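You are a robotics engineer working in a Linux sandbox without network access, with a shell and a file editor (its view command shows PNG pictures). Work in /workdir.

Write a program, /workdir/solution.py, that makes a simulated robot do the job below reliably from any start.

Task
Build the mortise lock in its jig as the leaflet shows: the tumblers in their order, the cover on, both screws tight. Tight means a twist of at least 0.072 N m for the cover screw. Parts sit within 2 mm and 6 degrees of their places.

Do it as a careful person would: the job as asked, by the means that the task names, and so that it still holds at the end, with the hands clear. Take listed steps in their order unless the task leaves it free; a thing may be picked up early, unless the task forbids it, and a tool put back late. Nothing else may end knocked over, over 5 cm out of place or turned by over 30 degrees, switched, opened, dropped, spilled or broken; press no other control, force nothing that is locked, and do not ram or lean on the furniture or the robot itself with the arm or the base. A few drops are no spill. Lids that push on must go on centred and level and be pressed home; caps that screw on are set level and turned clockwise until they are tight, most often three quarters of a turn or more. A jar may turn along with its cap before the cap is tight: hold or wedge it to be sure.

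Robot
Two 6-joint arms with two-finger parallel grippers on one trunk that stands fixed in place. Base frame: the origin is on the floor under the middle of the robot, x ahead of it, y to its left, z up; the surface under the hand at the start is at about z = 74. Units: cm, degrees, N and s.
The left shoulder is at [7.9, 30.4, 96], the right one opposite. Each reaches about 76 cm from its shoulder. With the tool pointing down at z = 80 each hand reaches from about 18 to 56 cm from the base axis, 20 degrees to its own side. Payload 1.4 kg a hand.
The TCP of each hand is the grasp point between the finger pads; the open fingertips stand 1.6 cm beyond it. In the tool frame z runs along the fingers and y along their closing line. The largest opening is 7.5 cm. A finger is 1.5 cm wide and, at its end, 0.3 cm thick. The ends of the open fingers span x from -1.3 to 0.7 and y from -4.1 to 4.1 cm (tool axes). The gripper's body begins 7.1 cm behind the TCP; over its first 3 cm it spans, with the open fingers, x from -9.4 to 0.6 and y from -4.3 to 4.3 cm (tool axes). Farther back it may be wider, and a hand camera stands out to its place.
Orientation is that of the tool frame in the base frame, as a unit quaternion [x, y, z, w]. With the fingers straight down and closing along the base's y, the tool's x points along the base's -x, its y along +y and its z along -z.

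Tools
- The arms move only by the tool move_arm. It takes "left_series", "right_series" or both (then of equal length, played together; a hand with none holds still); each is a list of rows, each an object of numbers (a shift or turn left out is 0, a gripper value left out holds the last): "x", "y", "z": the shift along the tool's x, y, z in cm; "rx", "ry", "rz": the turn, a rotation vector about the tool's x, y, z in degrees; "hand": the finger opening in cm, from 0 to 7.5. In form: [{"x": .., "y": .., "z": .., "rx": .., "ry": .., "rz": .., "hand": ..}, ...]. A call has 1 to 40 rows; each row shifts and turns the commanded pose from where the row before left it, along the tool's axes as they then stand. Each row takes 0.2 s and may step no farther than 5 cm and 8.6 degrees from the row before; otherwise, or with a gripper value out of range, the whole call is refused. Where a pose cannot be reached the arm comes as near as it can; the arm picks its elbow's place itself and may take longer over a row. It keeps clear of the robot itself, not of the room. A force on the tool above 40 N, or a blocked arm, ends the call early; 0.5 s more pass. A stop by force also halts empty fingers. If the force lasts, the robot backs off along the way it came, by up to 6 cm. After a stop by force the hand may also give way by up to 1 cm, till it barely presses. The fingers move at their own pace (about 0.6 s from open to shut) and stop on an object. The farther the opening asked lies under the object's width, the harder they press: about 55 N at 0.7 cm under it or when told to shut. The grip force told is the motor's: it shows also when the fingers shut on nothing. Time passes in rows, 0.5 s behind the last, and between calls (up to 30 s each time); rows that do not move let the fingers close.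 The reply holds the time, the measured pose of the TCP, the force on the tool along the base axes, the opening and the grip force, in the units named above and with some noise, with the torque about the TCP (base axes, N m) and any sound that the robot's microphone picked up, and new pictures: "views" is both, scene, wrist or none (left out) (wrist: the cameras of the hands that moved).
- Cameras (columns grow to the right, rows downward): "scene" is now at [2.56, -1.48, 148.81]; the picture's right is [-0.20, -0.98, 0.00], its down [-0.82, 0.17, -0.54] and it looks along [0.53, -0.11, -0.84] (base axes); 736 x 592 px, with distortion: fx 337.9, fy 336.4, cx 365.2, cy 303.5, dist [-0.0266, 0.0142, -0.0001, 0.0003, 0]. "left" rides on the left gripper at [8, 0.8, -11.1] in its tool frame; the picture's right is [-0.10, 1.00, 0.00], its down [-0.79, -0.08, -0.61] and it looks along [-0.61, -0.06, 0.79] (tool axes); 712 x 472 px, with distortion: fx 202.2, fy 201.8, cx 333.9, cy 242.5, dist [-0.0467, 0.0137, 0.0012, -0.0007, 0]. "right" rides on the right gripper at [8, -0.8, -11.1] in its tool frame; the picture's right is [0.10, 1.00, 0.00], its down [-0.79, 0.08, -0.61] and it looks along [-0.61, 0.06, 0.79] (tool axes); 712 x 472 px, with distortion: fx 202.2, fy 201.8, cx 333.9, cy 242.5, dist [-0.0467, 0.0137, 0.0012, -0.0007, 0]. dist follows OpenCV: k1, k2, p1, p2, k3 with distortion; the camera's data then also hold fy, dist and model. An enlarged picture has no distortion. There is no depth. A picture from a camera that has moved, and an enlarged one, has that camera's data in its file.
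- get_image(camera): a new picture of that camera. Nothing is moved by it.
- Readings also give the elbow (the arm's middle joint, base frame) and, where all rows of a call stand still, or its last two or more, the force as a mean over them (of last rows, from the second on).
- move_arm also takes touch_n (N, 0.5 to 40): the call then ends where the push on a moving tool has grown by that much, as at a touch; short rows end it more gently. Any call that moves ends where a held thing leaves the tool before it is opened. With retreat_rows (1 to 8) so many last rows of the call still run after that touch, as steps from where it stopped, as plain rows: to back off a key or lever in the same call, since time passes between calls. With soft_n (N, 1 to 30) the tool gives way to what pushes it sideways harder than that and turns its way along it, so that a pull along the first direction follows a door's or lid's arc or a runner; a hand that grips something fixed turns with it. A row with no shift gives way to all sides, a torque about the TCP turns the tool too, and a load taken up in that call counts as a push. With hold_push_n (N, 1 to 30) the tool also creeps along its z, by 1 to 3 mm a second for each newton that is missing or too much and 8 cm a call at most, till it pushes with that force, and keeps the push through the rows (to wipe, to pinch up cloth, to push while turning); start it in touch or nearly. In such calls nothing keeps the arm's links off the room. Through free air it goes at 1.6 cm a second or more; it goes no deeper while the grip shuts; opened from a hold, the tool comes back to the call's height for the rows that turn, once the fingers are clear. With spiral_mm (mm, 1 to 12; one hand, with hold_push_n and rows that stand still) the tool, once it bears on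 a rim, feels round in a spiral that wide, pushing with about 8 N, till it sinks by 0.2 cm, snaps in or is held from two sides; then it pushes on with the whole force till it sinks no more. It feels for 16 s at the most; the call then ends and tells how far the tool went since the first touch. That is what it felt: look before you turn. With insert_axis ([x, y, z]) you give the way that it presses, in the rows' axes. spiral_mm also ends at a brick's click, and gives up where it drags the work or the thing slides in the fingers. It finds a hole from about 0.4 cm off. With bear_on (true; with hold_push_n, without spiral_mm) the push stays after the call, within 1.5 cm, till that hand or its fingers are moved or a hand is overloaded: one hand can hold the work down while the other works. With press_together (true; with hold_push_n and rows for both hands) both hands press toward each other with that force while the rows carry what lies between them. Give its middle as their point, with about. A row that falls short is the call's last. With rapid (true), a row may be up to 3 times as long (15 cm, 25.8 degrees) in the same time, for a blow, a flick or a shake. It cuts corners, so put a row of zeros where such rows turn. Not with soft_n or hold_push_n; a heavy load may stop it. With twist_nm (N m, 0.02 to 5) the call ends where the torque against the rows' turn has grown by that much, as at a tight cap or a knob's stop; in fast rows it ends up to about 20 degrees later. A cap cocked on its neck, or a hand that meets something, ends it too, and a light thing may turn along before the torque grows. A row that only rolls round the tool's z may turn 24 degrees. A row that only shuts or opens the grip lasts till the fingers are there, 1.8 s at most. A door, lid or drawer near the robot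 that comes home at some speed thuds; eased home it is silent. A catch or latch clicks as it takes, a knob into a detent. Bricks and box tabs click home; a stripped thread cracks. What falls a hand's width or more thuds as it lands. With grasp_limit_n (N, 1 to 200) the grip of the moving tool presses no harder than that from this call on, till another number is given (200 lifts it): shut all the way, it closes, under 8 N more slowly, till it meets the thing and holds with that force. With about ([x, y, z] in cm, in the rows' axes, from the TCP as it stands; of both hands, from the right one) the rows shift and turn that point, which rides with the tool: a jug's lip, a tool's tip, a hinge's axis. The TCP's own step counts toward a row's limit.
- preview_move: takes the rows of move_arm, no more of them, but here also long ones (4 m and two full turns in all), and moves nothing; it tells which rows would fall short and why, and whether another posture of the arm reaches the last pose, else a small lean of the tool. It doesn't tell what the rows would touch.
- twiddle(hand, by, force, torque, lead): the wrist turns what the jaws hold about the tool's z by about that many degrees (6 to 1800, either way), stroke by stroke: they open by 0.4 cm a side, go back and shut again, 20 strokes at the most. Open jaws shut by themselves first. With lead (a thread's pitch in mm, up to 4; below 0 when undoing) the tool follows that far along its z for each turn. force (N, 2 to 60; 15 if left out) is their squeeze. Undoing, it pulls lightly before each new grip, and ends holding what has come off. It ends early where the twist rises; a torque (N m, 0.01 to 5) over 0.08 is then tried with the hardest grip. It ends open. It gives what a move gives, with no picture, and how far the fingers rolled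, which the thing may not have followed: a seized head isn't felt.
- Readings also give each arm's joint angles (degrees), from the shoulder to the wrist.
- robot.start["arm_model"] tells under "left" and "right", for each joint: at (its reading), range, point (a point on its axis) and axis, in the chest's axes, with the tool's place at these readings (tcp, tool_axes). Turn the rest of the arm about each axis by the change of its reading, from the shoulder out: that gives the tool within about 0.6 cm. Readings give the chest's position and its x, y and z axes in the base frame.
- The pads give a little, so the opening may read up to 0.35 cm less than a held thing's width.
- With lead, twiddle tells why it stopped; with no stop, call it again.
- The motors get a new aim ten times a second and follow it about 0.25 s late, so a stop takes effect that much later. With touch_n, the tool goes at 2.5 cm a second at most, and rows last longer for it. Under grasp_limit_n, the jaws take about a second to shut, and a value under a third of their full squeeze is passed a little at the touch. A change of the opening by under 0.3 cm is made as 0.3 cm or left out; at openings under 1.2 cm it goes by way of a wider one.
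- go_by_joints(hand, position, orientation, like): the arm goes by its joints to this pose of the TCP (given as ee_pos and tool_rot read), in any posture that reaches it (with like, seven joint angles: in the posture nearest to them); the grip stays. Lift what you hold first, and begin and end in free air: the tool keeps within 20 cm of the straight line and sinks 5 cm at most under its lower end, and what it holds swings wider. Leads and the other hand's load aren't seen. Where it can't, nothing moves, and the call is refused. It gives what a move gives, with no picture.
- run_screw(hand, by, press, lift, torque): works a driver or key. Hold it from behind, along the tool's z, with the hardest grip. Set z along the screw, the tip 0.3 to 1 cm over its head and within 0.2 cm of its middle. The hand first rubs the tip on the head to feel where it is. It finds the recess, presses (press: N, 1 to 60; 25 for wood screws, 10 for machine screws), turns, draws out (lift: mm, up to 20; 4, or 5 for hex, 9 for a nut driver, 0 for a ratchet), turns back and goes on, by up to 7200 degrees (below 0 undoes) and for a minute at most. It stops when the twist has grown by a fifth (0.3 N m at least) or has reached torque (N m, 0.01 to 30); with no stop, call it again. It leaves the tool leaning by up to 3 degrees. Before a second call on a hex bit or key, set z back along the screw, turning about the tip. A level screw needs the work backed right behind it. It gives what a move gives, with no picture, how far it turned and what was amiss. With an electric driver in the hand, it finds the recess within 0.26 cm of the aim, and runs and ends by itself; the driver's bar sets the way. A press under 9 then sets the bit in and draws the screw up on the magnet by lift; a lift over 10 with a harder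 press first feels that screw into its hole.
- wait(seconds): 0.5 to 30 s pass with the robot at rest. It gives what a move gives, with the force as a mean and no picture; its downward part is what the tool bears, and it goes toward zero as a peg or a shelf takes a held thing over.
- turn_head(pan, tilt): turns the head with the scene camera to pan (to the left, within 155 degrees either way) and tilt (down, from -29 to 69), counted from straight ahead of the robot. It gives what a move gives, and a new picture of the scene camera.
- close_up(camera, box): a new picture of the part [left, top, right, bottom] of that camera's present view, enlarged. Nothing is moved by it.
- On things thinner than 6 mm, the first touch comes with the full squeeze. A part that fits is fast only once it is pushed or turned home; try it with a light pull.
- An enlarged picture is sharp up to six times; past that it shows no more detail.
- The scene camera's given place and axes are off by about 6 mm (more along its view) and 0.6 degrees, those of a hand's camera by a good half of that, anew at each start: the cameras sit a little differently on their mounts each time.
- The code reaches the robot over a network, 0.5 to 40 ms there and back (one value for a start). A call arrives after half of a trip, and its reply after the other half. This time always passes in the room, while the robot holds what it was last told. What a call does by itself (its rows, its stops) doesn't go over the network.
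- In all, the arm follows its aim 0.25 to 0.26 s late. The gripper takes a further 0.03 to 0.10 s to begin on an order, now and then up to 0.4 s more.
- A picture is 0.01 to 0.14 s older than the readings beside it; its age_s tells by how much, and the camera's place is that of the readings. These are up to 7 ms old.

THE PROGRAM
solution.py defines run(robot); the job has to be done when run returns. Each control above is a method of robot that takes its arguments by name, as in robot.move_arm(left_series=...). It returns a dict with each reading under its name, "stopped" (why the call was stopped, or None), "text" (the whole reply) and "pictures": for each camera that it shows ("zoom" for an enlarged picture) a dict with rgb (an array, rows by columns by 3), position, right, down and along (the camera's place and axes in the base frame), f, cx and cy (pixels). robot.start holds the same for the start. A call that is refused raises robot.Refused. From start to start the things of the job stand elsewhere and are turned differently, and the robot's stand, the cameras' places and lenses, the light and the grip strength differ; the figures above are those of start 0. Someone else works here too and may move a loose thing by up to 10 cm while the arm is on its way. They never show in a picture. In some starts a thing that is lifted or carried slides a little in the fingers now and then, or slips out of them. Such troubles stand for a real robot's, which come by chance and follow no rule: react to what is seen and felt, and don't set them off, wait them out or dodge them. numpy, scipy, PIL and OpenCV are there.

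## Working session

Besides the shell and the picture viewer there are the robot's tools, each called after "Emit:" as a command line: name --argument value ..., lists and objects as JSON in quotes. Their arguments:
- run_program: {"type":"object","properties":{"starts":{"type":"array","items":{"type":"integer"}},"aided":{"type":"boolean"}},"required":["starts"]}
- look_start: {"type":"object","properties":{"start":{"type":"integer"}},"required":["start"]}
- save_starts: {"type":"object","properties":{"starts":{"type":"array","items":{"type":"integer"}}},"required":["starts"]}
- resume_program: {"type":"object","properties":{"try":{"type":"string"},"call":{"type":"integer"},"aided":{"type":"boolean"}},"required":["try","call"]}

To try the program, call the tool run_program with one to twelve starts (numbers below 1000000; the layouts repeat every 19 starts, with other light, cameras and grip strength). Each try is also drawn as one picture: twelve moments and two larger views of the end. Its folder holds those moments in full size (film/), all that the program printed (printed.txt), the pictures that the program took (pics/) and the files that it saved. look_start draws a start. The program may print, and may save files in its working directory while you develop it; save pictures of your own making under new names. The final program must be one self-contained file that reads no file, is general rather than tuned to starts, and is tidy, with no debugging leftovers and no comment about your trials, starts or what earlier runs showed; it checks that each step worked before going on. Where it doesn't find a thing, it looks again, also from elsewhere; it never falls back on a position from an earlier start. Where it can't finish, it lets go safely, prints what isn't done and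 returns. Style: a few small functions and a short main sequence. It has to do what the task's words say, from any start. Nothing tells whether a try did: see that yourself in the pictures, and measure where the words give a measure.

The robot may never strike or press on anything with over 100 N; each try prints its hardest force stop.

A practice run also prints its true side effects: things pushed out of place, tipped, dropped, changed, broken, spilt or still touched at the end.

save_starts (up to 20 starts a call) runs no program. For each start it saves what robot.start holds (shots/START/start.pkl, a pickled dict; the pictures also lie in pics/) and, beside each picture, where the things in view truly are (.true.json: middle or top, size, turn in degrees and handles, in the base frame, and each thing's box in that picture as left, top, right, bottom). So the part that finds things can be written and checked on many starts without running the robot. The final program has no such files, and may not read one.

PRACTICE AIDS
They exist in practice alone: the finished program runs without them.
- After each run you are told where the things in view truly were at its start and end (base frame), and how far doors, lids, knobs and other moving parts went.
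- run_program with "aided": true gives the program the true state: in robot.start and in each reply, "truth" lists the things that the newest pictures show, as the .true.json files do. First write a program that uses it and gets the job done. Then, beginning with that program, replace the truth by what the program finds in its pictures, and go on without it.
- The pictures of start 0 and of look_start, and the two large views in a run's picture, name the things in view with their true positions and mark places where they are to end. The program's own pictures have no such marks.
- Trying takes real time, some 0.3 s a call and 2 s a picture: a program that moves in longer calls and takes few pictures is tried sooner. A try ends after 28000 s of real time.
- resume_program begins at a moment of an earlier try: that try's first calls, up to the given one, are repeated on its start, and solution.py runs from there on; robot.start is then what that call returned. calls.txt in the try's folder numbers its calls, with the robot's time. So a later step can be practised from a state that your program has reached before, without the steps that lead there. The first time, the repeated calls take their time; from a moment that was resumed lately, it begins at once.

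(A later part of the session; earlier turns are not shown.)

```bash
cd /workdir/dev; cat v_arm.py v_kit.py
```

```text
# ---------------------------------------------------------------- the arms

PLAY = np.array([0.25, 0.9, 0.2, 0.1, 0.1, 0.1])  # how far friction makes each joint trail its command
TAKE_UP = np.array([1, 10, 3, 1, 1, 1])  # how much of that builds up for each degree that it turns
GIVE = np.array([0.4, 1.0, 0.5, 3.5, 4, 4])  # how many degrees each joint yields to 1 N m
TUCKED = np.array([0, 0, 95, 80, 90, 0])
# What an arm's readings miss: joint offsets, give per N m, the gripper's seat, the shoulder's place.
USUAL_ERRORS = np.r_[np.zeros(6), 0, 0.08, 0.03, 0.45, 0.2, 0, np.zeros(9)]
ERROR_SPREAD = np.r_[np.full(6, 2.0), 0.01, 0.04, 0.05, 0.3, 0.3, 0.01, np.full(3, 0.1), np.full(3, 0.3), 2, 2, 0.2]


class Arm:
    """One arm with its camera. Poses are true ones, as far as the arm's errors are known."""

    def __init__(self, robot, side):
        self.robot, self.side, self.lens = robot, side, robot.start['pictures'][side]
        self.chain = Chain(robot.start['arm_model'][side], np.array(robot.start['chest position']))
        self.read(robot.start)
        self.command, self.errors, self.fixes = self.q, USUAL_ERRORS, []
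        self.eye = inv(self.chain.pose(self.q)) @ camera_pose(self.lens)
        self.parked = TUCKED + np.eye(6)[0] * np.sign(self.chain.points[0, 1]) * 80
        self.limbs = [Shape(np.vstack([box(-4, 4, -4, 4, -4, 4) + p for p in self.chain.points[k:k + 2]])) for k in (1, 2)]
        self.load = []  # the shape in the fingers, with its pose in the tool frame

    def read(self, reply):
        T = shift(*reply[self.side + '_ee_pos'])
        T[:3, :3] = Rotation.from_quat(reply[self.side + '_tool_rot']).as_matrix()
        coarse = self.chain.angles(reply[self.side + '_joint angles'])
        fine = self.chain.solve(T, coarse)
        self.q = fine if np.isfinite(fine).all() else coarse
        self.width, self.reply = reply[self.side + '_gripper_width'], reply

    def bend(self, q, errors):
        return errors[:6] + errors[6:12] * self.chain.torques(q)

    def tool(self, q=None, errors=None):
        q, errors = self.q if q is None else q, self.errors if errors is None else errors
        return shift(*errors[18:]) @ self.chain.pose(q + self.bend(q, errors)) @ as_pose(errors[12:18])

    def joints_for(self, T, near=None):
        q = self.chain.solve(shift(*-self.errors[18:]) @ T @ inv(as_pose(self.errors[12:18])), near)
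        return q - self.bend(q - self.bend(q, self.errors), self.errors)

    def learn(self, seen):
        """Take in that the tool is now seen at this pose, and explain all such sightings by the arm's errors."""
        self.fixes.append((self.q, inv(seen)))
        q, undo = map(np.array, zip(*self.fixes))

        def misfit(x):
            miss = as_six(undo @ self.tool(q, USUAL_ERRORS + x * ERROR_SPREAD)) / np.repeat([0.08, 0.2], 3)
            return np.r_[(miss / (1 + miss ** 2 / 9) ** 0.25).ravel(), x]
        self.errors = USUAL_ERRORS + least_squares(misfit, (self.errors - USUAL_ERRORS) / ERROR_SPREAD, ftol=1e-4).x * ERROR_SPREAD

    def nudge(self, seen):
        """Take in where the fingertips are seen, for the moves near here."""
        self.errors = self.errors + np.r_[np.zeros(18), ((seen - self.tool()) @ PINCH)[:3, 3]]

    def hand(self, T=None):
        """The gripper's shapes, placed."""
        T = self.tool() if T is None else T
        return [(FINGERS[0], T @ shift(y=self.width / 2)), (FINGERS[1], T @ shift(y=-self.width / 2)), (PALM, T)]

    def body(self, q=None):
        """All of the arm's shapes and its load, placed."""
        q = self.q if q is None else q
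        T, links = self.tool(q), shift(*self.errors[18:]) @ self.chain.links(q + self.bend(q, self.errors))
        return [*self.hand(T), (CAMERA, T), *zip(self.limbs, links[1:]), *[(shape, T @ held) for shape, held in self.load]]

    def balls(self, q, width=None):
        """The gripper, the limbs and the load as balls, for each of a stack of joint angles."""
        T, p = self.tool(q), self.chain.joints(q + self.bend(q, self.errors))[2] + self.errors[18:]
        limbs = [np.insert(np.linspace(p[..., k, :], p[..., k + 1, :], 6, axis=-2)[..., 1:, :], 3, 4.5, -1) for k in (1, 2)]
        load = [carry(T @ held, shape.points) for shape, held in self.load]
        return np.concatenate([carry(T, gripper_balls(self.width if width is None else width)), *limbs, *load], -2)

    def follow(self, path, hand=None, touching=False, **options):
        """Lead the joints through path, a row for each entry, commanding them ahead by their play."""
        lead, last, rows = np.clip(self.command - self.q, -PLAY, PLAY), self.q, []
        for q in path:
            lead, last = np.clip(lead + TAKE_UP * (q - last), -PLAY, PLAY), q
            rows += self.rows(self.command, q + lead)
            self.command = q + lead
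        if hand is not None:
            rows[0]['hand'] = float(hand)
        for i in range(0, len(rows), 40):
            self.read(self.robot.move_arm(**{self.side + '_series': rows[i:i + 40]}, **options))
            if self.reply['stopped']:
                self.command = self.q
                return False
        if not touching:
            self.command = self.q + lead
        return True

    def rows(self, a, b):
        step = as_six(inv(self.chain.pose(a)) @ self.chain.pose(b))
        if norm(step[:3]) > 4.8 or norm(step[3:]) > 8.3 or np.abs(b - a).max() > 10:
            return self.rows(a, (a + b) / 2) + self.rows((a + b) / 2, b)
        return [dict(zip(('x', 'y', 'z', 'rx', 'ry', 'rz'), map(float, step)))]

    def glide(self, *stops, pace=3.5, **options):
        """Go through joint angles in turn, easing out of the start and into the end; pace is in cm a row."""
        stops = np.array([self.q, *stops])
        fine = np.vstack([np.linspace(a, b, 12, endpoint=False) for a, b in zip(stops, stops[1:])] + [stops[-1]])
        T = self.chain.pose(fine)
        steps = as_six(inv(T[:-1]) @ T[1:])
        way = np.r_[0, np.cumsum(np.maximum(np.linalg.norm(steps[:, :3], axis=1), np.linalg.norm(steps[:, 3:], axis=1) / 1.8))]
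        t = np.linspace(0, 1, int(1.25 * way[-1] / pace) + 3)[1:]
        t = way[-1] * (t + t * t * (3 - 2 * t)) / 2
        return self.follow(np.stack([np.interp(t, way, joint) for joint in fine.T], 1), **options)

    def move(self, T, pace=1.0, **options):
        """A short, nearly straight move of the tool."""
        q = self.joints_for(T, self.q)
        if not np.isfinite(q).all():
            raise Setback('the %s arm cannot reach there' % self.side)
        return self.glide(q, pace=pace, **options)

    def levers(self):
        """How the fingertips move for a degree of each joint."""
        T, axes, points = self.chain.joints(self.q)
        return np.radians(np.cross(axes, (T @ PINCH)[:3, 3] - points))

    def settle(self, T, sideways, upright, sinking=False, tries=6):
        """Move till the fingertips are this near to where the pose has them, or to the arc on which they sink there.

        The big joints stick and jump, so the last bit is left to the wrist.
        """
        for _ in range(tries):
            miss, levers = ((T - self.tool()) @ PINCH)[:3, 3], self.levers()
            aside = miss[:2] - sinking * levers[1, :2] * miss[2] / levers[1, 2]
            if abs(miss[2]) > upright or norm(aside) > 0.4 or norm(rotvec(inv(T) @ self.tool())) > 1.5:
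                self.move(T)
            elif norm(aside) > sideways:
                step = np.r_[0, 0, 0, np.linalg.solve(levers[3:5, :2].T, aside), 0]
                step[np.abs(step) < 0.1] = 0
                self.follow([self.q - 0.6 * np.sign(step), self.q + step / 2, self.q + step])
            else:
                break

    def press(self, *stages, sink=0.0):
        """Sink by the shoulder alone, then aim at each pose in turn while pushing with the force that goes with it."""
        levers = self.levers()
        stops = [self.q - np.eye(6)[1] * sink / levers[1, 2]]
        stops += [self.joints_for(T, self.q) + GIVE * np.degrees(levers @ force) / 100 for T, force in stages]
        if not np.isfinite(stops).all():
            raise Setback('the %s arm cannot reach there' % self.side)
        self.follow(np.vstack([stops[:1] * 2, *[np.linspace(a, b, 5)[1:] for a, b in zip(stops, stops[1:])]]), touching=True)

    def grip(self, width, force=200):
        self.read(self.robot.move_arm(**{self.side + '_series': [{'hand': float(width)}]}, grasp_limit_n=force))

    def look(self, point, radius):
        """An enlarged picture of what lies within radius of a point."""
        camera = self.tool() @ self.eye
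        return View(close_up(self.robot, self.side, self.lens, apply(inv(camera), point), radius), camera)


class Setback(Exception):
    """A step did not come off."""


def gripper_balls(width):
    return BALLS[:, :4] + np.multiply.outer(width, np.outer(BALLS[:, 4], [0, 1, 0, 0]))


def close_up(robot, name, lens, point, radius):
    """A camera's picture of the surroundings of a point given in its own frame."""
    flat, size = point[:2] / max(point[2], 1), np.array(lens['rgb'].shape[1::-1])
    flat = flat * np.polyval([lens['dist'][1], lens['dist'][0], 1], min(flat @ flat, 3))
    half = size / 2 / np.clip(size[1] / 2 * point[2] / radius / lens['f'], 1.1, 6)
    middle = np.clip(flat * lens['f'] + [lens['cx'], lens['cy']], half, size - half)
    return robot.close_up(camera=name, box=[int(v) for v in np.r_[middle - half, middle + half]])['pictures']['zoom']


# ---------------------------------------------------------------- the parts

ALONG, ACROSS, ANY = (0, 180), (90, 270), range(0, 360, 15)  # headings of the hand on a part


class Part:
    """A part of the lock.

    seat is its pose in the lock, and entry how far above that it first meets what guides it in. A grip is
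    (x, y, height of the fingertips, headings of the hand, width), in the part's frame; the better ones come first.
    """

    def __init__(self, name, shape, seat, entry, grips, slide=(0, 0), lean=5, attitude=np.eye(4), raised=0.0, same=(np.eye(4),), opening=1.0):
        self.name, self.shape, self.seat, self.entry, self.grips = name, shape, seat, entry, grips
        self.slide, self.lean, self.attitude, self.raised, self.same, self.opening = np.array(slide), lean, attitude, raised, same, opening
        self.level, self.squeeze = TABLE + 0.25 + 1.3 * (raised > 0), 200 if shape.radius > 8 else 30
        self.pose, self.done = None, False

    @cached_property
    def grasps(self):
        """Tool poses on the part at which the fingers keep clear of the rest of it, their widths, and their ranks."""
        G, widths, ranks = map(np.array, zip(*[
            (tool_pose((x, y, tip + 0.3 * np.cos(tilt) + 0.56 * abs(np.sin(tilt))), heading, np.degrees(tilt)) @ inv(PINCH), width, rank)
            for rank, (x, y, tip, headings, width) in enumerate(self.grips)
            for heading, tilt in product(headings, np.radians(range(-60, 61, 6)))]))
        free = clearance([(self.shape, np.eye(4))], carry(G, gripper_balls(widths + 0.4)), 0.3) > 0.1
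        return G[free], widths[free], ranks[free]

    @property
    def middle(self):
        return apply(self.pose, self.shape.middle)


def kit():
    """The parts in the leaflet's order."""
    def hub(width, *tips):
        return [(0, 0, tip, ANY, width) for tip in tips]
    return [
        Part('switch', SWITCH, shift(-1.2, -7.4), 0.4, [(0, 0, 0.6, ALONG, 1.0), (0, 0, 0.6, ACROSS, 2.0)], (1, 1)),
        Part('motor', MOTOR, shift(-2.7, 2.2), 0.4, [(0.1, 0, 0.55, ALONG, 1.8), (0, 0, 0.55, ACROSS, 2.8)], (1, 1)),
        Part('latch', LATCH, shift(-3.1, 5.8), 1.83, [(x, 0, 0.12, ALONG, 0.69) for x in (1.1, 1.6, 2.1)], (0, 1), 4),
        Part('spring', SPRING, shift(3.17, 5.8), 1.5, [(0, 0, 0.42, ALONG, 1.2)], (1, 0), 0, same=(np.eye(4), turn(z=180)), opening=0.4),
        Part('follower', FOLLOWER, shift(1, 1.6, -0.35) @ turn(z=2), 0.6, hub(2.27, 1.0, 1.2), (-1, 0)),
        Part('cam', CAM, shift(-2.4, -1), 1.6, hub(1.6, 0.7, 0.85)),
        Part('rocker', ROCKER, shift(3.4, -1.2), 1.6, hub(1.49, 0.7, 0.85)),
        Part('deadbolt', DEADBOLT, shift(-3.04, -4.6), 2.25, [(-0.6, 0, 0.8, ALONG, 3.4), (-0.35, 0, 0.8, ALONG, 3.4), (-1.7, 0, 0.55, ACROSS, 3.4)]),
        *[Part(name + ' tumbler', tumbler(neck, colour), shift(2.2, -4.6, z), 2.25 - z, [(-3, 0, -0.2, ALONG, 2.2)], raised=0.8)
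          for name, colour, neck, z in (('brass', 'gold', 0.35, 0.3), ('black', 'black', 0, 0.6), ('steel', 'steel', -0.35, 0.9))],
        Part('cover', COVER, shift(z=1.6), 0.65, [(1, 1.6, 0.4, ANY, 2.68)], raised=0.8),
        *[Part(name + ' screw', SCREW, shift(x, y, 1.4), 0.4, [(0, 0, 0.9, ALONG, 0.92)], attitude=turn(y=80), same=turned())
          for name, (x, y) in zip(('left', 'right'), SCREW_HOLES)]]
```

```bash
cd /workdir/dev; cat v_cell.py v_job.py
```

```text
# ---------------------------------------------------------------- the bench and getting about on it

FLAT = 1, 1, 0.3, 3, 3, 10  # how loosely a thing that lies on the bench is fitted


class Cell:
    """The two arms and what is known of the bench. Places count from where the head saw the lock."""

    def __init__(self, robot):
        self.robot, self.arms, self.parts = robot, (Arm(robot, 'left'), Arm(robot, 'right')), kit()
        self.lock = self.leaflet = self.rack = self.top = None
        self.rests = []

    def other(self, arm):
        return self.arms[arm is self.arms[0]]

    def things(self, but=None):
        """The placed shapes of all that stands on the bench."""
        placed = [(LOCK, self.lock), (LEAFLET, self.leaflet), (RACK, self.rack), *[(p.shape, p.pose) for p in self.parts if p is not but]]
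        return [(shape, T) for shape, T in placed if T is not None]

    def obstacles(self, but=None, ground=TABLE):
        return [(STAND, np.eye(4)), (TABLETOP, shift(z=min(ground, BOARD + 0.3))), *self.rests, *self.things(but)]

    def blockers(self, but=None):
        """All that may hide a part from a camera."""
        return [(shape, T) for shape, T in self.things(but) + self.arms[0].body() + self.arms[1].body()
                if but is None or T is not but.pose]


def room(cell, arm, q, others):
    """How clear of the bench's things, and with a wider berth of the other arm's shapes, the arm is at each q."""
    balls = arm.balls(q)
    return np.minimum(clearance(cell.obstacles(), balls, 4.0), clearance(others, balls, 6.5) - 2.5)


def route(cell, arm, goal, others):
    """Stops that lead the arm to the goal, drawn in no more than the things in the way call for; or None."""
    inward = np.array([0, 1, 1, 1, 1, 0])
    for a, b in sorted(product((0, 0.2, 0.5, 1), repeat=2), key=sum):
        stops = np.array([arm.q, arm.q + a * inward * (TUCKED - arm.q), goal + b * inward * (TUCKED - goal), goal])
        path = np.vstack([np.linspace(p, q, int(np.abs(q - p).max() / 3) + 2) for p, q in zip(stops, stops[1:])])
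        gaps, tips = room(cell, arm, path, others), arm.tool(path)[:, :3, 3]
        needed = np.min([gaps[k] - 0.3 + 0.1 * np.linalg.norm(tips - tips[k], axis=1) for k in (0, -1)], 0)
        if (gaps >= np.minimum(needed, 2.5)).all():
            return stops[1:]


def travel(cell, arm, goal, hand=None):
    """Take the arm to these joint angles; the other arm makes way if it has to."""
    other = cell.other(arm)
    stops = route(cell, arm, goal, other.body()) if room(cell, arm, goal, other.body()) > 0 else None
    if stops is None:
        away = route(cell, other, other.parked, arm.body())
        if away is not None:
            other.glide(*away)
        stops = route(cell, arm, goal, other.body())
    if stops is None or not arm.glide(*stops, hand=hand) or np.abs(arm.q - goal).max() > 3 and not arm.glide(goal):
        raise Setback('the way of the %s arm is blocked' % arm.side)


def park(cell):
    for arm in cell.arms:
        if np.abs(arm.q - arm.parked).max() > 5:
            travel(cell, arm, arm.parked)


def viewpoints(cell, arm, point, distances, margin, others):
    """Joint angles at which the arm is clear of everything and its camera has the point in view beyond the fingers."""
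    spots = np.array([apply(arm.eye, d * np.array([u, v, 1]) / norm([u, v, 1]))
                      for u, v, d in product((-0.6, 0, 0.6), (-0.7, -0.35), distances)])
    T = np.array([tool_pose(point, yaw, tilt) for yaw, tilt in product(range(-150, 151, 20), range(-15, 61, 15))])
    q = arm.joints_for((T[:, None] @ np.array([shift(*-spot) for spot in spots])).reshape(-1, 4, 4))
    q = np.vstack([arm.q, q[np.isfinite(q).all(1)]])
    seen = apply(inv(arm.tool() @ arm.eye), point)
    good = np.r_[abs(seen[0]) < 0.8 * seen[2] and -0.85 < seen[1] / seen[2] < -0.25, np.ones(len(q) - 1, bool)]
    return q[good & (room(cell, arm, q, others) > margin)]


def take_stock(cell):
    """Survey the bench with the head, and note where the fixtures and the loose parts are."""
    park(cell)
    top = cell.top = survey(cell.robot)
    masks = on_table(top)

    def best(shape, attitudes, level, least, slack=FLAT):
        found = detect(top, masks, shape, attitudes, level, slack)
        return found[0][1] if found and found[0][0] > least else None
    for name, shape in ('lock', LOCK), ('leaflet', LEAFLET_FOOT), ('rack', RACK_BLOCK):
        if getattr(cell, name) is None:
            setattr(cell, name, best(shape, turned(most=60), TABLE, 0.8, (1, 1, 0.01, 0.05, 0.05, 10)))
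        if getattr(cell, name) is None:
            raise Setback('the %s is not to be seen' % name)
    loose = [p for p in cell.parts if not p.done]
    for part in loose:
        part.pose = None
    for shape, T in cell.things() + [(DRIVER, cell.rack @ shift(z=15.6))]:
        masks = without(top, masks, shape, T, 8)
    for part in sorted(loose, key=lambda p: -p.shape.radius):
        if part.shape is SCREW and not cell.rests:
            cell.rests = white_rests(top, masks)
        for shape, T in cell.rests * (part.shape is SCREW):
            masks = without(top, masks, shape, T, 4)
        part.pose = best(part.shape, turned(part.attitude), part.level, 1.05)
        if part.pose is not None:
            masks = without(top, masks, part.shape, part.pose)


def view_of_lock(cell, arm, point, radius, reach=0.0):
    """A picture near the lock whose camera pose is set right by the lock in it, and how well the lock was found."""
    view, lock = arm.look(point, radius), [(LOCK, cell.lock)]
    blockers = [(shape, T) for shape, T in cell.blockers() if shape is not LOCK]
    M = search(view, lock, reach + 0.6, blockers, *((range(-6, 7, 2), np.arange(0.88, 1.13, 0.04)) if reach else ()))[0]
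    slack = np.repeat([0.15 + reach / 2, 0.3 + reach], 3)
    N, quality, _ = fit([view], [(LOCK, M @ cell.lock)], M @ shift(*point), slack, 4 + 2 * reach, blockers)
    view.pose = inv(N @ M) @ view.pose
    return view, quality


def find_fingers(arm):
    """Correct the camera's place on the hand by how it sees the open fingers."""
    T = arm.tool()
    view, fingers = arm.look(T[:3, 3], 4.5), arm.hand()[:2]
    M = search(view, fingers, 1.0)[0]
    N, quality, _ = fit([view], [(shape, M @ U) for shape, U in fingers], M @ T, (0.4, 0.4, 0.4, 0.5, 0.5, 0.5), 6, expected=T)
    if quality < 0.2:
        raise Setback('the %s camera does not see its fingers' % arm.side)
    arm.eye = inv(N @ M @ T) @ view.pose


def calibrate(cell, arm):
    """Learn the arm's errors from looks at the lock in postures as unlike as can be."""
    middle, other = cell.lock[:3, 3], cell.other(arm)
    q = viewpoints(cell, arm, middle, (23, 28), 3.9, other.body(other.parked))
    q = q[(arm.tool(q) @ arm.eye)[:, 2, 3] > middle[2] + 17]
    apart = -np.abs(q - np.median(q, 0)).sum(1)
    for k in range(9):
        goal = q[np.argmax(apart)]
        apart = np.minimum(apart if k else np.inf, np.linalg.norm((q - goal) * [3, 2, 2, 2, 1.5, 0.7], axis=1))
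        travel(cell, arm, goal, hand=6)
        if k == 0:
            find_fingers(arm)
        view, quality = view_of_lock(cell, arm, middle, 12, 2 if arm.fixes else 6)
        if quality > 0.6:
            arm.learn(view.pose @ inv(arm.eye))
        if len(arm.fixes) == 7:
            return
    if len(arm.fixes) < 4:
        raise Setback('the %s camera does not find the lock' % arm.side)


# ---------------------------------------------------------------- the job

def fetch_and_fit(cell, part):
    """Take a part to its seat, or, where no one grasp serves for that, to a better place on the bench."""
    seats = cell.lock @ part.seat @ np.array(part.same)
    arm, G, width, goal = approach(cell, part, lambda: choose_grasp(cell, part, seats) or choose_relay(cell, part, seats))
    grasp(cell, arm, part, G, width)
    (put_in if (goal == seats).all((1, 2)).any() else put_down)(cell, arm, part, goal)
```

```bash
cd /workdir/dev; cat v_hand.py
```

```text
# ---------------------------------------------------------------- picking up

HOVER = 3.5  # how high above a grasp the hand arrives and leaves
LEANS = [np.eye(4)] + [turn(z=a) @ turn(x=lean) @ turn(z=-a) for lean in (10, 20) for a in range(0, 360, 45)]


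def ease(cell, arm, part, poses, G, widths):
    """How roomy and easy each grasp on a part is for the arm, at a pose or a column of poses; -inf where it won't do."""
    ground = carry(poses, part.shape.points)[..., 2].min() - part.raised
    tools, widths = (poses @ G).reshape(-1, 4, 4), np.resize(widths, poses.size // 16 * len(G))
    q, merit = arm.joints_for(tools), np.full(len(tools), -np.inf)
    i = np.flatnonzero(np.isfinite(q).all(1))
    if len(i):
        high = arm.joints_for(shift(z=HOVER) @ tools[i], q[i])
        balls, obstacles = arm.balls(q[i], widths[i]), cell.obstacles(part, ground)
        thin = balls[0, :, 3] == 0
        fingers, rest = clearance(obstacles, balls[:, thin], 0.35), clearance(obstacles, balls[:, ~thin], 2.5)
        strain = sum((1 - np.minimum(p - arm.chain.low, arm.chain.high - p) / 12).clip(0).sum(1) for p in (q[i], high))
        merit[i] = np.where((fingers > -0.06) & (rest > 0) & np.isfinite(strain), 5 * fingers + 0.8 * rest - strain - 2 * tools[i, 2, 2], -np.inf)
    return merit.reshape((poses @ G).shape[:-2])


def ease_of_taking(cell, arm, part):
    """ease for each grasp of a part where it lies; the grasp that the hand already hovers over gets a bonus."""
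    G, widths, ranks = part.grasps
    away = as_six(inv(shift(z=-HOVER) @ arm.tool()) @ part.pose @ G) / np.repeat([4, 14], 3)
    return ease(cell, arm, part, part.pose, G, widths + part.opening) - 0.5 * ranks + 0.6 * (np.abs(away).max(1) < 1)


def choose_grasp(cell, part, goals):
    """The best arm, grasp, width and goal for taking a part from where it lies to one of the goals; or None."""
    G, widths, _ = part.grasps
    best, plan = -np.inf, None
    for arm in cell.arms:
        here = ease_of_taking(cell, arm, part)
        i = np.argsort(-here)[:min(np.isfinite(here).sum(), 4000 // len(goals))]
        merit = here[i] + ease(cell, arm, part, goals[:, None], G[i], widths[i] + 0.4) if len(i) else here[:1]
        if merit.max() > best:
            goal, k = np.unravel_index(merit.argmax(), merit.shape)
            best, plan = merit.max(), (arm, G[i[k]], widths[i[k]], goals[goal])
    return plan


def free_places(cell, part, count=240):
    """Poses in which a part would lie on bare, even ground."""
    low, high = part.shape.corners.min(0), part.shape.corners.max(0)
    footprint = np.array([(*p, 0) for p in product(*np.linspace(low, high, (7)).T[:2], (low[2], high[2]))])
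    places = []
    for name, level in ('mat', TABLE), ('blue', BOARD):
        bare = cv2.distanceTransform(cv2.medianBlur(cell.top.colours[name].astype(np.uint8), 3), cv2.DIST_L2, 3)
        poses = np.array([shift(x, y) @ T for T in [lying(part.shape, turn(z=yaw) @ part.attitude, 0, 0, level) for yaw in range(0, 360, 20)]
                          for x, y in product(range(24, 60, 3), range(-60, 50, 3))])
        spots = carry(poses, footprint)
        pixels = cell.top.pixels(spots[..., :3]).clip(0, cell.top.size - 1).astype(int)
        even = bare[pixels[..., 1], pixels[..., 0]].min(1) > 1.8 * cell.top.scale(cell.lock[:3, 3])
        places += list(poses[even][clearance(cell.things(but=part), spots[even], 3.0) > 2.5])
    return np.array(places)[np.random.default_rng(0).permutation(len(places))[:count]]


def choose_relay(cell, part, seats):
    """Like choose_grasp, with a goal on the bench from which the part can be taken to a seat."""
    G, widths, ranks = part.grasps
    places = free_places(cell, part)
    onward = np.full(len(places), -np.inf)
    for arm in cell.arms:
        there = ease(cell, arm, part, seats[:, None], G, widths + 0.4).max(0) - 0.5 * ranks
        i = np.argsort(-there)[:12:2]
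        onward = np.maximum(onward, (there[i] + ease(cell, arm, part, places[:, None], G[i], widths[i] + part.opening)).max(1))
    order = np.argsort(-onward)[:np.isfinite(onward).sum()]
    return next(filter(None, (choose_grasp(cell, part, places[order[k:k + 15]]) for k in range(0, len(order), 15))), None)


def refine(views, shape, T, frame, slack, blockers, reach=0.3, turns=(np.eye(4),)):
    """A shape's pose near T, or near a turn of it, that fits the views best; and how well it does."""
    found = []
    for k, rotation in enumerate(turns):
        U = around(shape, T, rotation)
        M = search(views[0], [(shape, U)], reach, blockers)[0]
        N, quality, _ = fit(views, [(shape, M @ U)], M @ frame, slack, 6, blockers, frame)
        found.append((quality + 0.02 * (k == 0), N @ M @ U))
    return max(found, key=lambda f: f[0])[::-1]


def spot(cell, arm, part, reach):
    """Look for a loose part within reach of where it was last seen. Notes its pose, and tells whether it is there."""
    (x, y, _), radius = part.middle, part.shape.radius + reach
    view = arm.look(part.middle, radius)
    top = overhead([view], x - radius - 2, x + radius + 2, y - radius - 2, y + radius + 2)
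    masks = {name: mask & top.rgb.any(2) for name, mask in top.colours.items()}
    for shape, T in arm.hand()[:2] + cell.things(but=part):
        masks = without(top, masks, shape, T)
    found = detect(top, masks, part.shape, turned(part.attitude), part.level, FLAT)
    if not found or found[0][0] < 0.95:
        return False
    T = found[0][1]
    T, quality = refine([view], part.shape, T, shift(*apply(T, part.shape.middle)), (1, 1, 0.3, 6, 6, 10), arm.hand(), turns=LEANS)
    if quality > 0.5:
        part.pose = T
    return quality > 0.5


def approach(cell, part, planner):
    """Bring a hand over a loose part, looking until the planner's grasp on it is settled. Returns the plan."""
    seen = False
    for _ in range(5):
        plan = planner()
        if plan is None:
            raise Setback('the %s cannot be reached' % part.name)
        arm, G, width, _ = plan
        hover = shift(z=HOVER) @ part.pose @ G
        if seen and alike(PALM, hover, arm.tool(), 4, 20):
            return plan
        travel(cell, arm, arm.joints_for(hover), hand=min(width + 4, 7.5))
        seen = spot(cell, arm, part, 2.5)
        if not seen and not spot(cell, arm, part, 11):
            part.pose = None
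            break
    raise Setback('the %s is not where it was' % part.name)


def grasp(cell, arm, part, G, width):
    """Close on a part from above and lift it."""
    arm.move(shift(z=1.6) @ part.pose @ G, hand=width + part.opening)
    arm.settle(shift(z=1.4) @ part.pose @ G, 0.1, 0.4)
    arm.settle(shift(z=0.05) @ part.pose @ G, 0.15, 0.14, tries=4)
    arm.grip(0, part.squeeze)
    if not -0.4 < arm.width - width < 0.2:
        arm.grip(width + part.opening)
        arm.move(shift(z=HOVER) @ arm.tool())
        raise Setback('the fingers did not close on the %s' % part.name)
    arm.load, part.pose = [(part.shape, inv(G))], None
    arm.move(shift(z=HOVER) @ arm.tool())
    check_load(cell, arm, part, [arm.look(*load_view(arm))], turns=(0, -10, 10))


def load_view(arm):
    """The middle of what an arm holds, and the radius that takes it in."""
    (shape, held), = arm.load
    return apply(arm.tool() @ held, shape.middle), shape.radius + 0.6


def check_load(cell, arm, part, views, turns=(0,)):
    """Note how the part now sits in the fingers, and return its pose."""
    tool = arm.tool()
    leans = [turn(*tool[:3, 1] * angle) for angle in turns]
    blockers = [(shape, T) for shape, T in cell.blockers() if shape is not part.shape or T is part.pose]
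    T, quality = refine(views, part.shape, tool @ arm.load[0][1], tool @ PINCH, (0.15, 0.05, 0.15, 2, 5, 3), blockers, 0.4, leans)
    if quality < 0.4 or arm.width < 0.2:
        raise Setback('the %s is not in the fingers' % part.name)
    arm.load = [(part.shape, inv(tool) @ T)]
    return T


# ---------------------------------------------------------------- putting in

def tool_for(arm, pose, height=0.0):
    """The tool pose that has the arm's load this high over a pose."""
    return shift(z=height) @ pose @ inv(arm.load[0][1])


def post_observer(cell, arm, q, marks):
    """Bring the other camera to where it sees these points well, and from another side than the arm's own at q."""
    other, point, body = cell.other(arm), marks.mean(0), arm.body(q)
    options = viewpoints(cell, other, point, (17, 21, 26, 32), 1.0, body + arm.body())
    eyes = (other.tool(options) @ other.eye)[:, :3, 3]
    sights, own = eyes - point, (arm.tool(q) @ arm.eye)[:3, 3] - point
    seen = np.mean([~np.any([shape.hides(apply(inv(T), eyes), apply(inv(T), mark)) for shape, T in body[:6] + cell.things()], 0)
                    for mark in marks], 0)
    worth = seen * np.linalg.norm(np.cross(sights, own), axis=1) / np.linalg.norm(sights, axis=1) ** 1.7
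    for goal in options[np.argsort(-worth * np.where((options == other.q).all(1), 1.25, 1))]:
        if (goal == other.q).all():
            return
        stops = route(cell, other, goal, arm.body())
        if stops is not None and other.glide(*stops, hand=7.5):
            return
    raise Setback('the %s camera finds no place to watch from' % other.side)


def both_views(cell, arm, point, radius):
    """What both hands' cameras see of a place in the lock, the arm's own first."""
    views = []
    for viewer in arm, cell.other(arm):
        view, quality = view_of_lock(cell, viewer, point, max(radius, 3.8))
        if quality < 0.45:
            raise Setback('the %s camera has lost the lock' % viewer.side)
        viewer.nudge(view.pose @ inv(viewer.eye))
        views.append(view)
    return views


def sight_load(cell, arm, part):
    return check_load(cell, arm, part, both_views(cell, arm, *load_view(arm)))


def misplaced(part, T, seat):
    """How far a part is off its seat: sideways, in height, and in degrees."""
    miss = apply(T, part.shape.middle) - apply(seat, part.shape.middle)
    return norm(miss[:2]), miss[2], norm(rotvec(T @ inv(seat)))


def poised(arm, part, seat):
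    """The tool pose just clear of the rim from which a part goes in.

    Where nothing chamfered guides the part, it leans and stands back, so that its low edge will dip past the rim.
    """
    way = seat[:3, :2] @ part.slide
    leaning = shift(*seat[:3, 3] - 0.15 * way) @ turn(*np.cross([0, 0, part.lean], way)) @ shift(*-seat[:3, 3]) @ seat
    lowest = [apply(T, part.shape.corners)[:, 2].min() for T in (seat, leaning)]
    return tool_for(arm, leaning, part.entry + 0.2 + lowest[0] - lowest[1])


def press_in(arm, part, seat, way, sink):
    """Bear down on the rim, slide the part along way till it drops in, and press it on to its seat."""
    rim, down = shift(z=-sink) @ arm.tool(), np.array([0, 0, -1.0])
    side = np.r_[way, 0] / max(norm(way), 0.5)
    arm.press((rim, 2.5 * down), (shift(*0.2 * side + 0.2 * down) @ rim, 3 * down + 1.5 * side),
              (tool_for(arm, seat), 3 * down + 0.5 * side), (tool_for(arm, seat), 6 * down), sink=sink + 0.2)


def try_entry(cell, arm, part, seat):
    """One go at lining the held part up and pressing it in. Tells whether it is down on its seat."""
    for _ in range(3):
        arm.settle(poised(arm, part, seat), 0.06, 0.17, sinking=True)
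        before = poised(arm, part, seat) @ inv(arm.tool())
        sight_load(cell, arm, part)
        if alike(part.shape, before @ arm.tool() @ arm.load[0][1], poised(arm, part, seat) @ arm.load[0][1], 0.1, 1.2):
            break
    way, sink = seat[:2, :2] @ part.slide, (arm.tool() - poised(arm, part, seat))[2, 3] + 0.2
    for _ in range(2):
        press_in(arm, part, seat, way, sink)
        T = sight_load(cell, arm, part)
        aside, height, _ = misplaced(part, T, seat)
        if aside < 0.17 and height < 0.22:
            return True
        way, sink = (seat - T)[:2, 3] * 100, 0
    arm.move(tool_for(arm, seat, part.entry + 1.2))


def let_go(arm, part, opening):
    arm.follow([arm.q])
    arm.grip(arm.width + opening)
    part.pose, arm.load = arm.tool() @ arm.load[0][1], []
    arm.move(shift(z=HOVER) @ arm.tool())


def put_down(cell, arm, part, place):
    travel(cell, arm, arm.joints_for(tool_for(arm, place, HOVER)))
    arm.move(tool_for(arm, place, 0.5))
    arm.press((tool_for(arm, place), np.array([0, 0, -1.0])), sink=0.7)
    let_go(arm, part, 1.5)


def put_in(cell, arm, part, seat):
    """Line the held part up over its seat under both cameras, lower it in, let go and check that it sits."""
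    high, low = (arm.joints_for(tool_for(arm, seat, part.entry + h)) for h in (2.5, 0.3))
    travel(cell, arm, high)
    marks = part.shape.corners[np.linspace(0, len(part.shape.corners) - 1, 12).astype(int)]
    post_observer(cell, arm, low, np.vstack([apply(shift(z=h) @ seat, marks) for h in (0.1, part.entry + 0.3)]))
    sight_load(cell, arm, part)
    if not any(try_entry(cell, arm, part, seat) for _ in range(5)):
        raise Setback('the %s does not go in' % part.name)
    let_go(arm, part, 0.6)
    check_seated(cell, arm, part, seat)


def check_seated(cell, arm, part, seat):
    views = both_views(cell, arm, part.middle, part.shape.radius + 0.6)
    part.pose, quality = refine(views, part.shape, seat, shift(*part.middle), (0.2, 0.2, 0.2, 3, 3, 5), cell.blockers(but=part))
    aside, height, angle = misplaced(part, part.pose, seat)
    part.done = quality > 0.4 and aside < 0.18 and abs(height) < 0.2 and angle < 5.5
    if not part.done:
        raise Setback('the %s does not sit right' % part.name)
```

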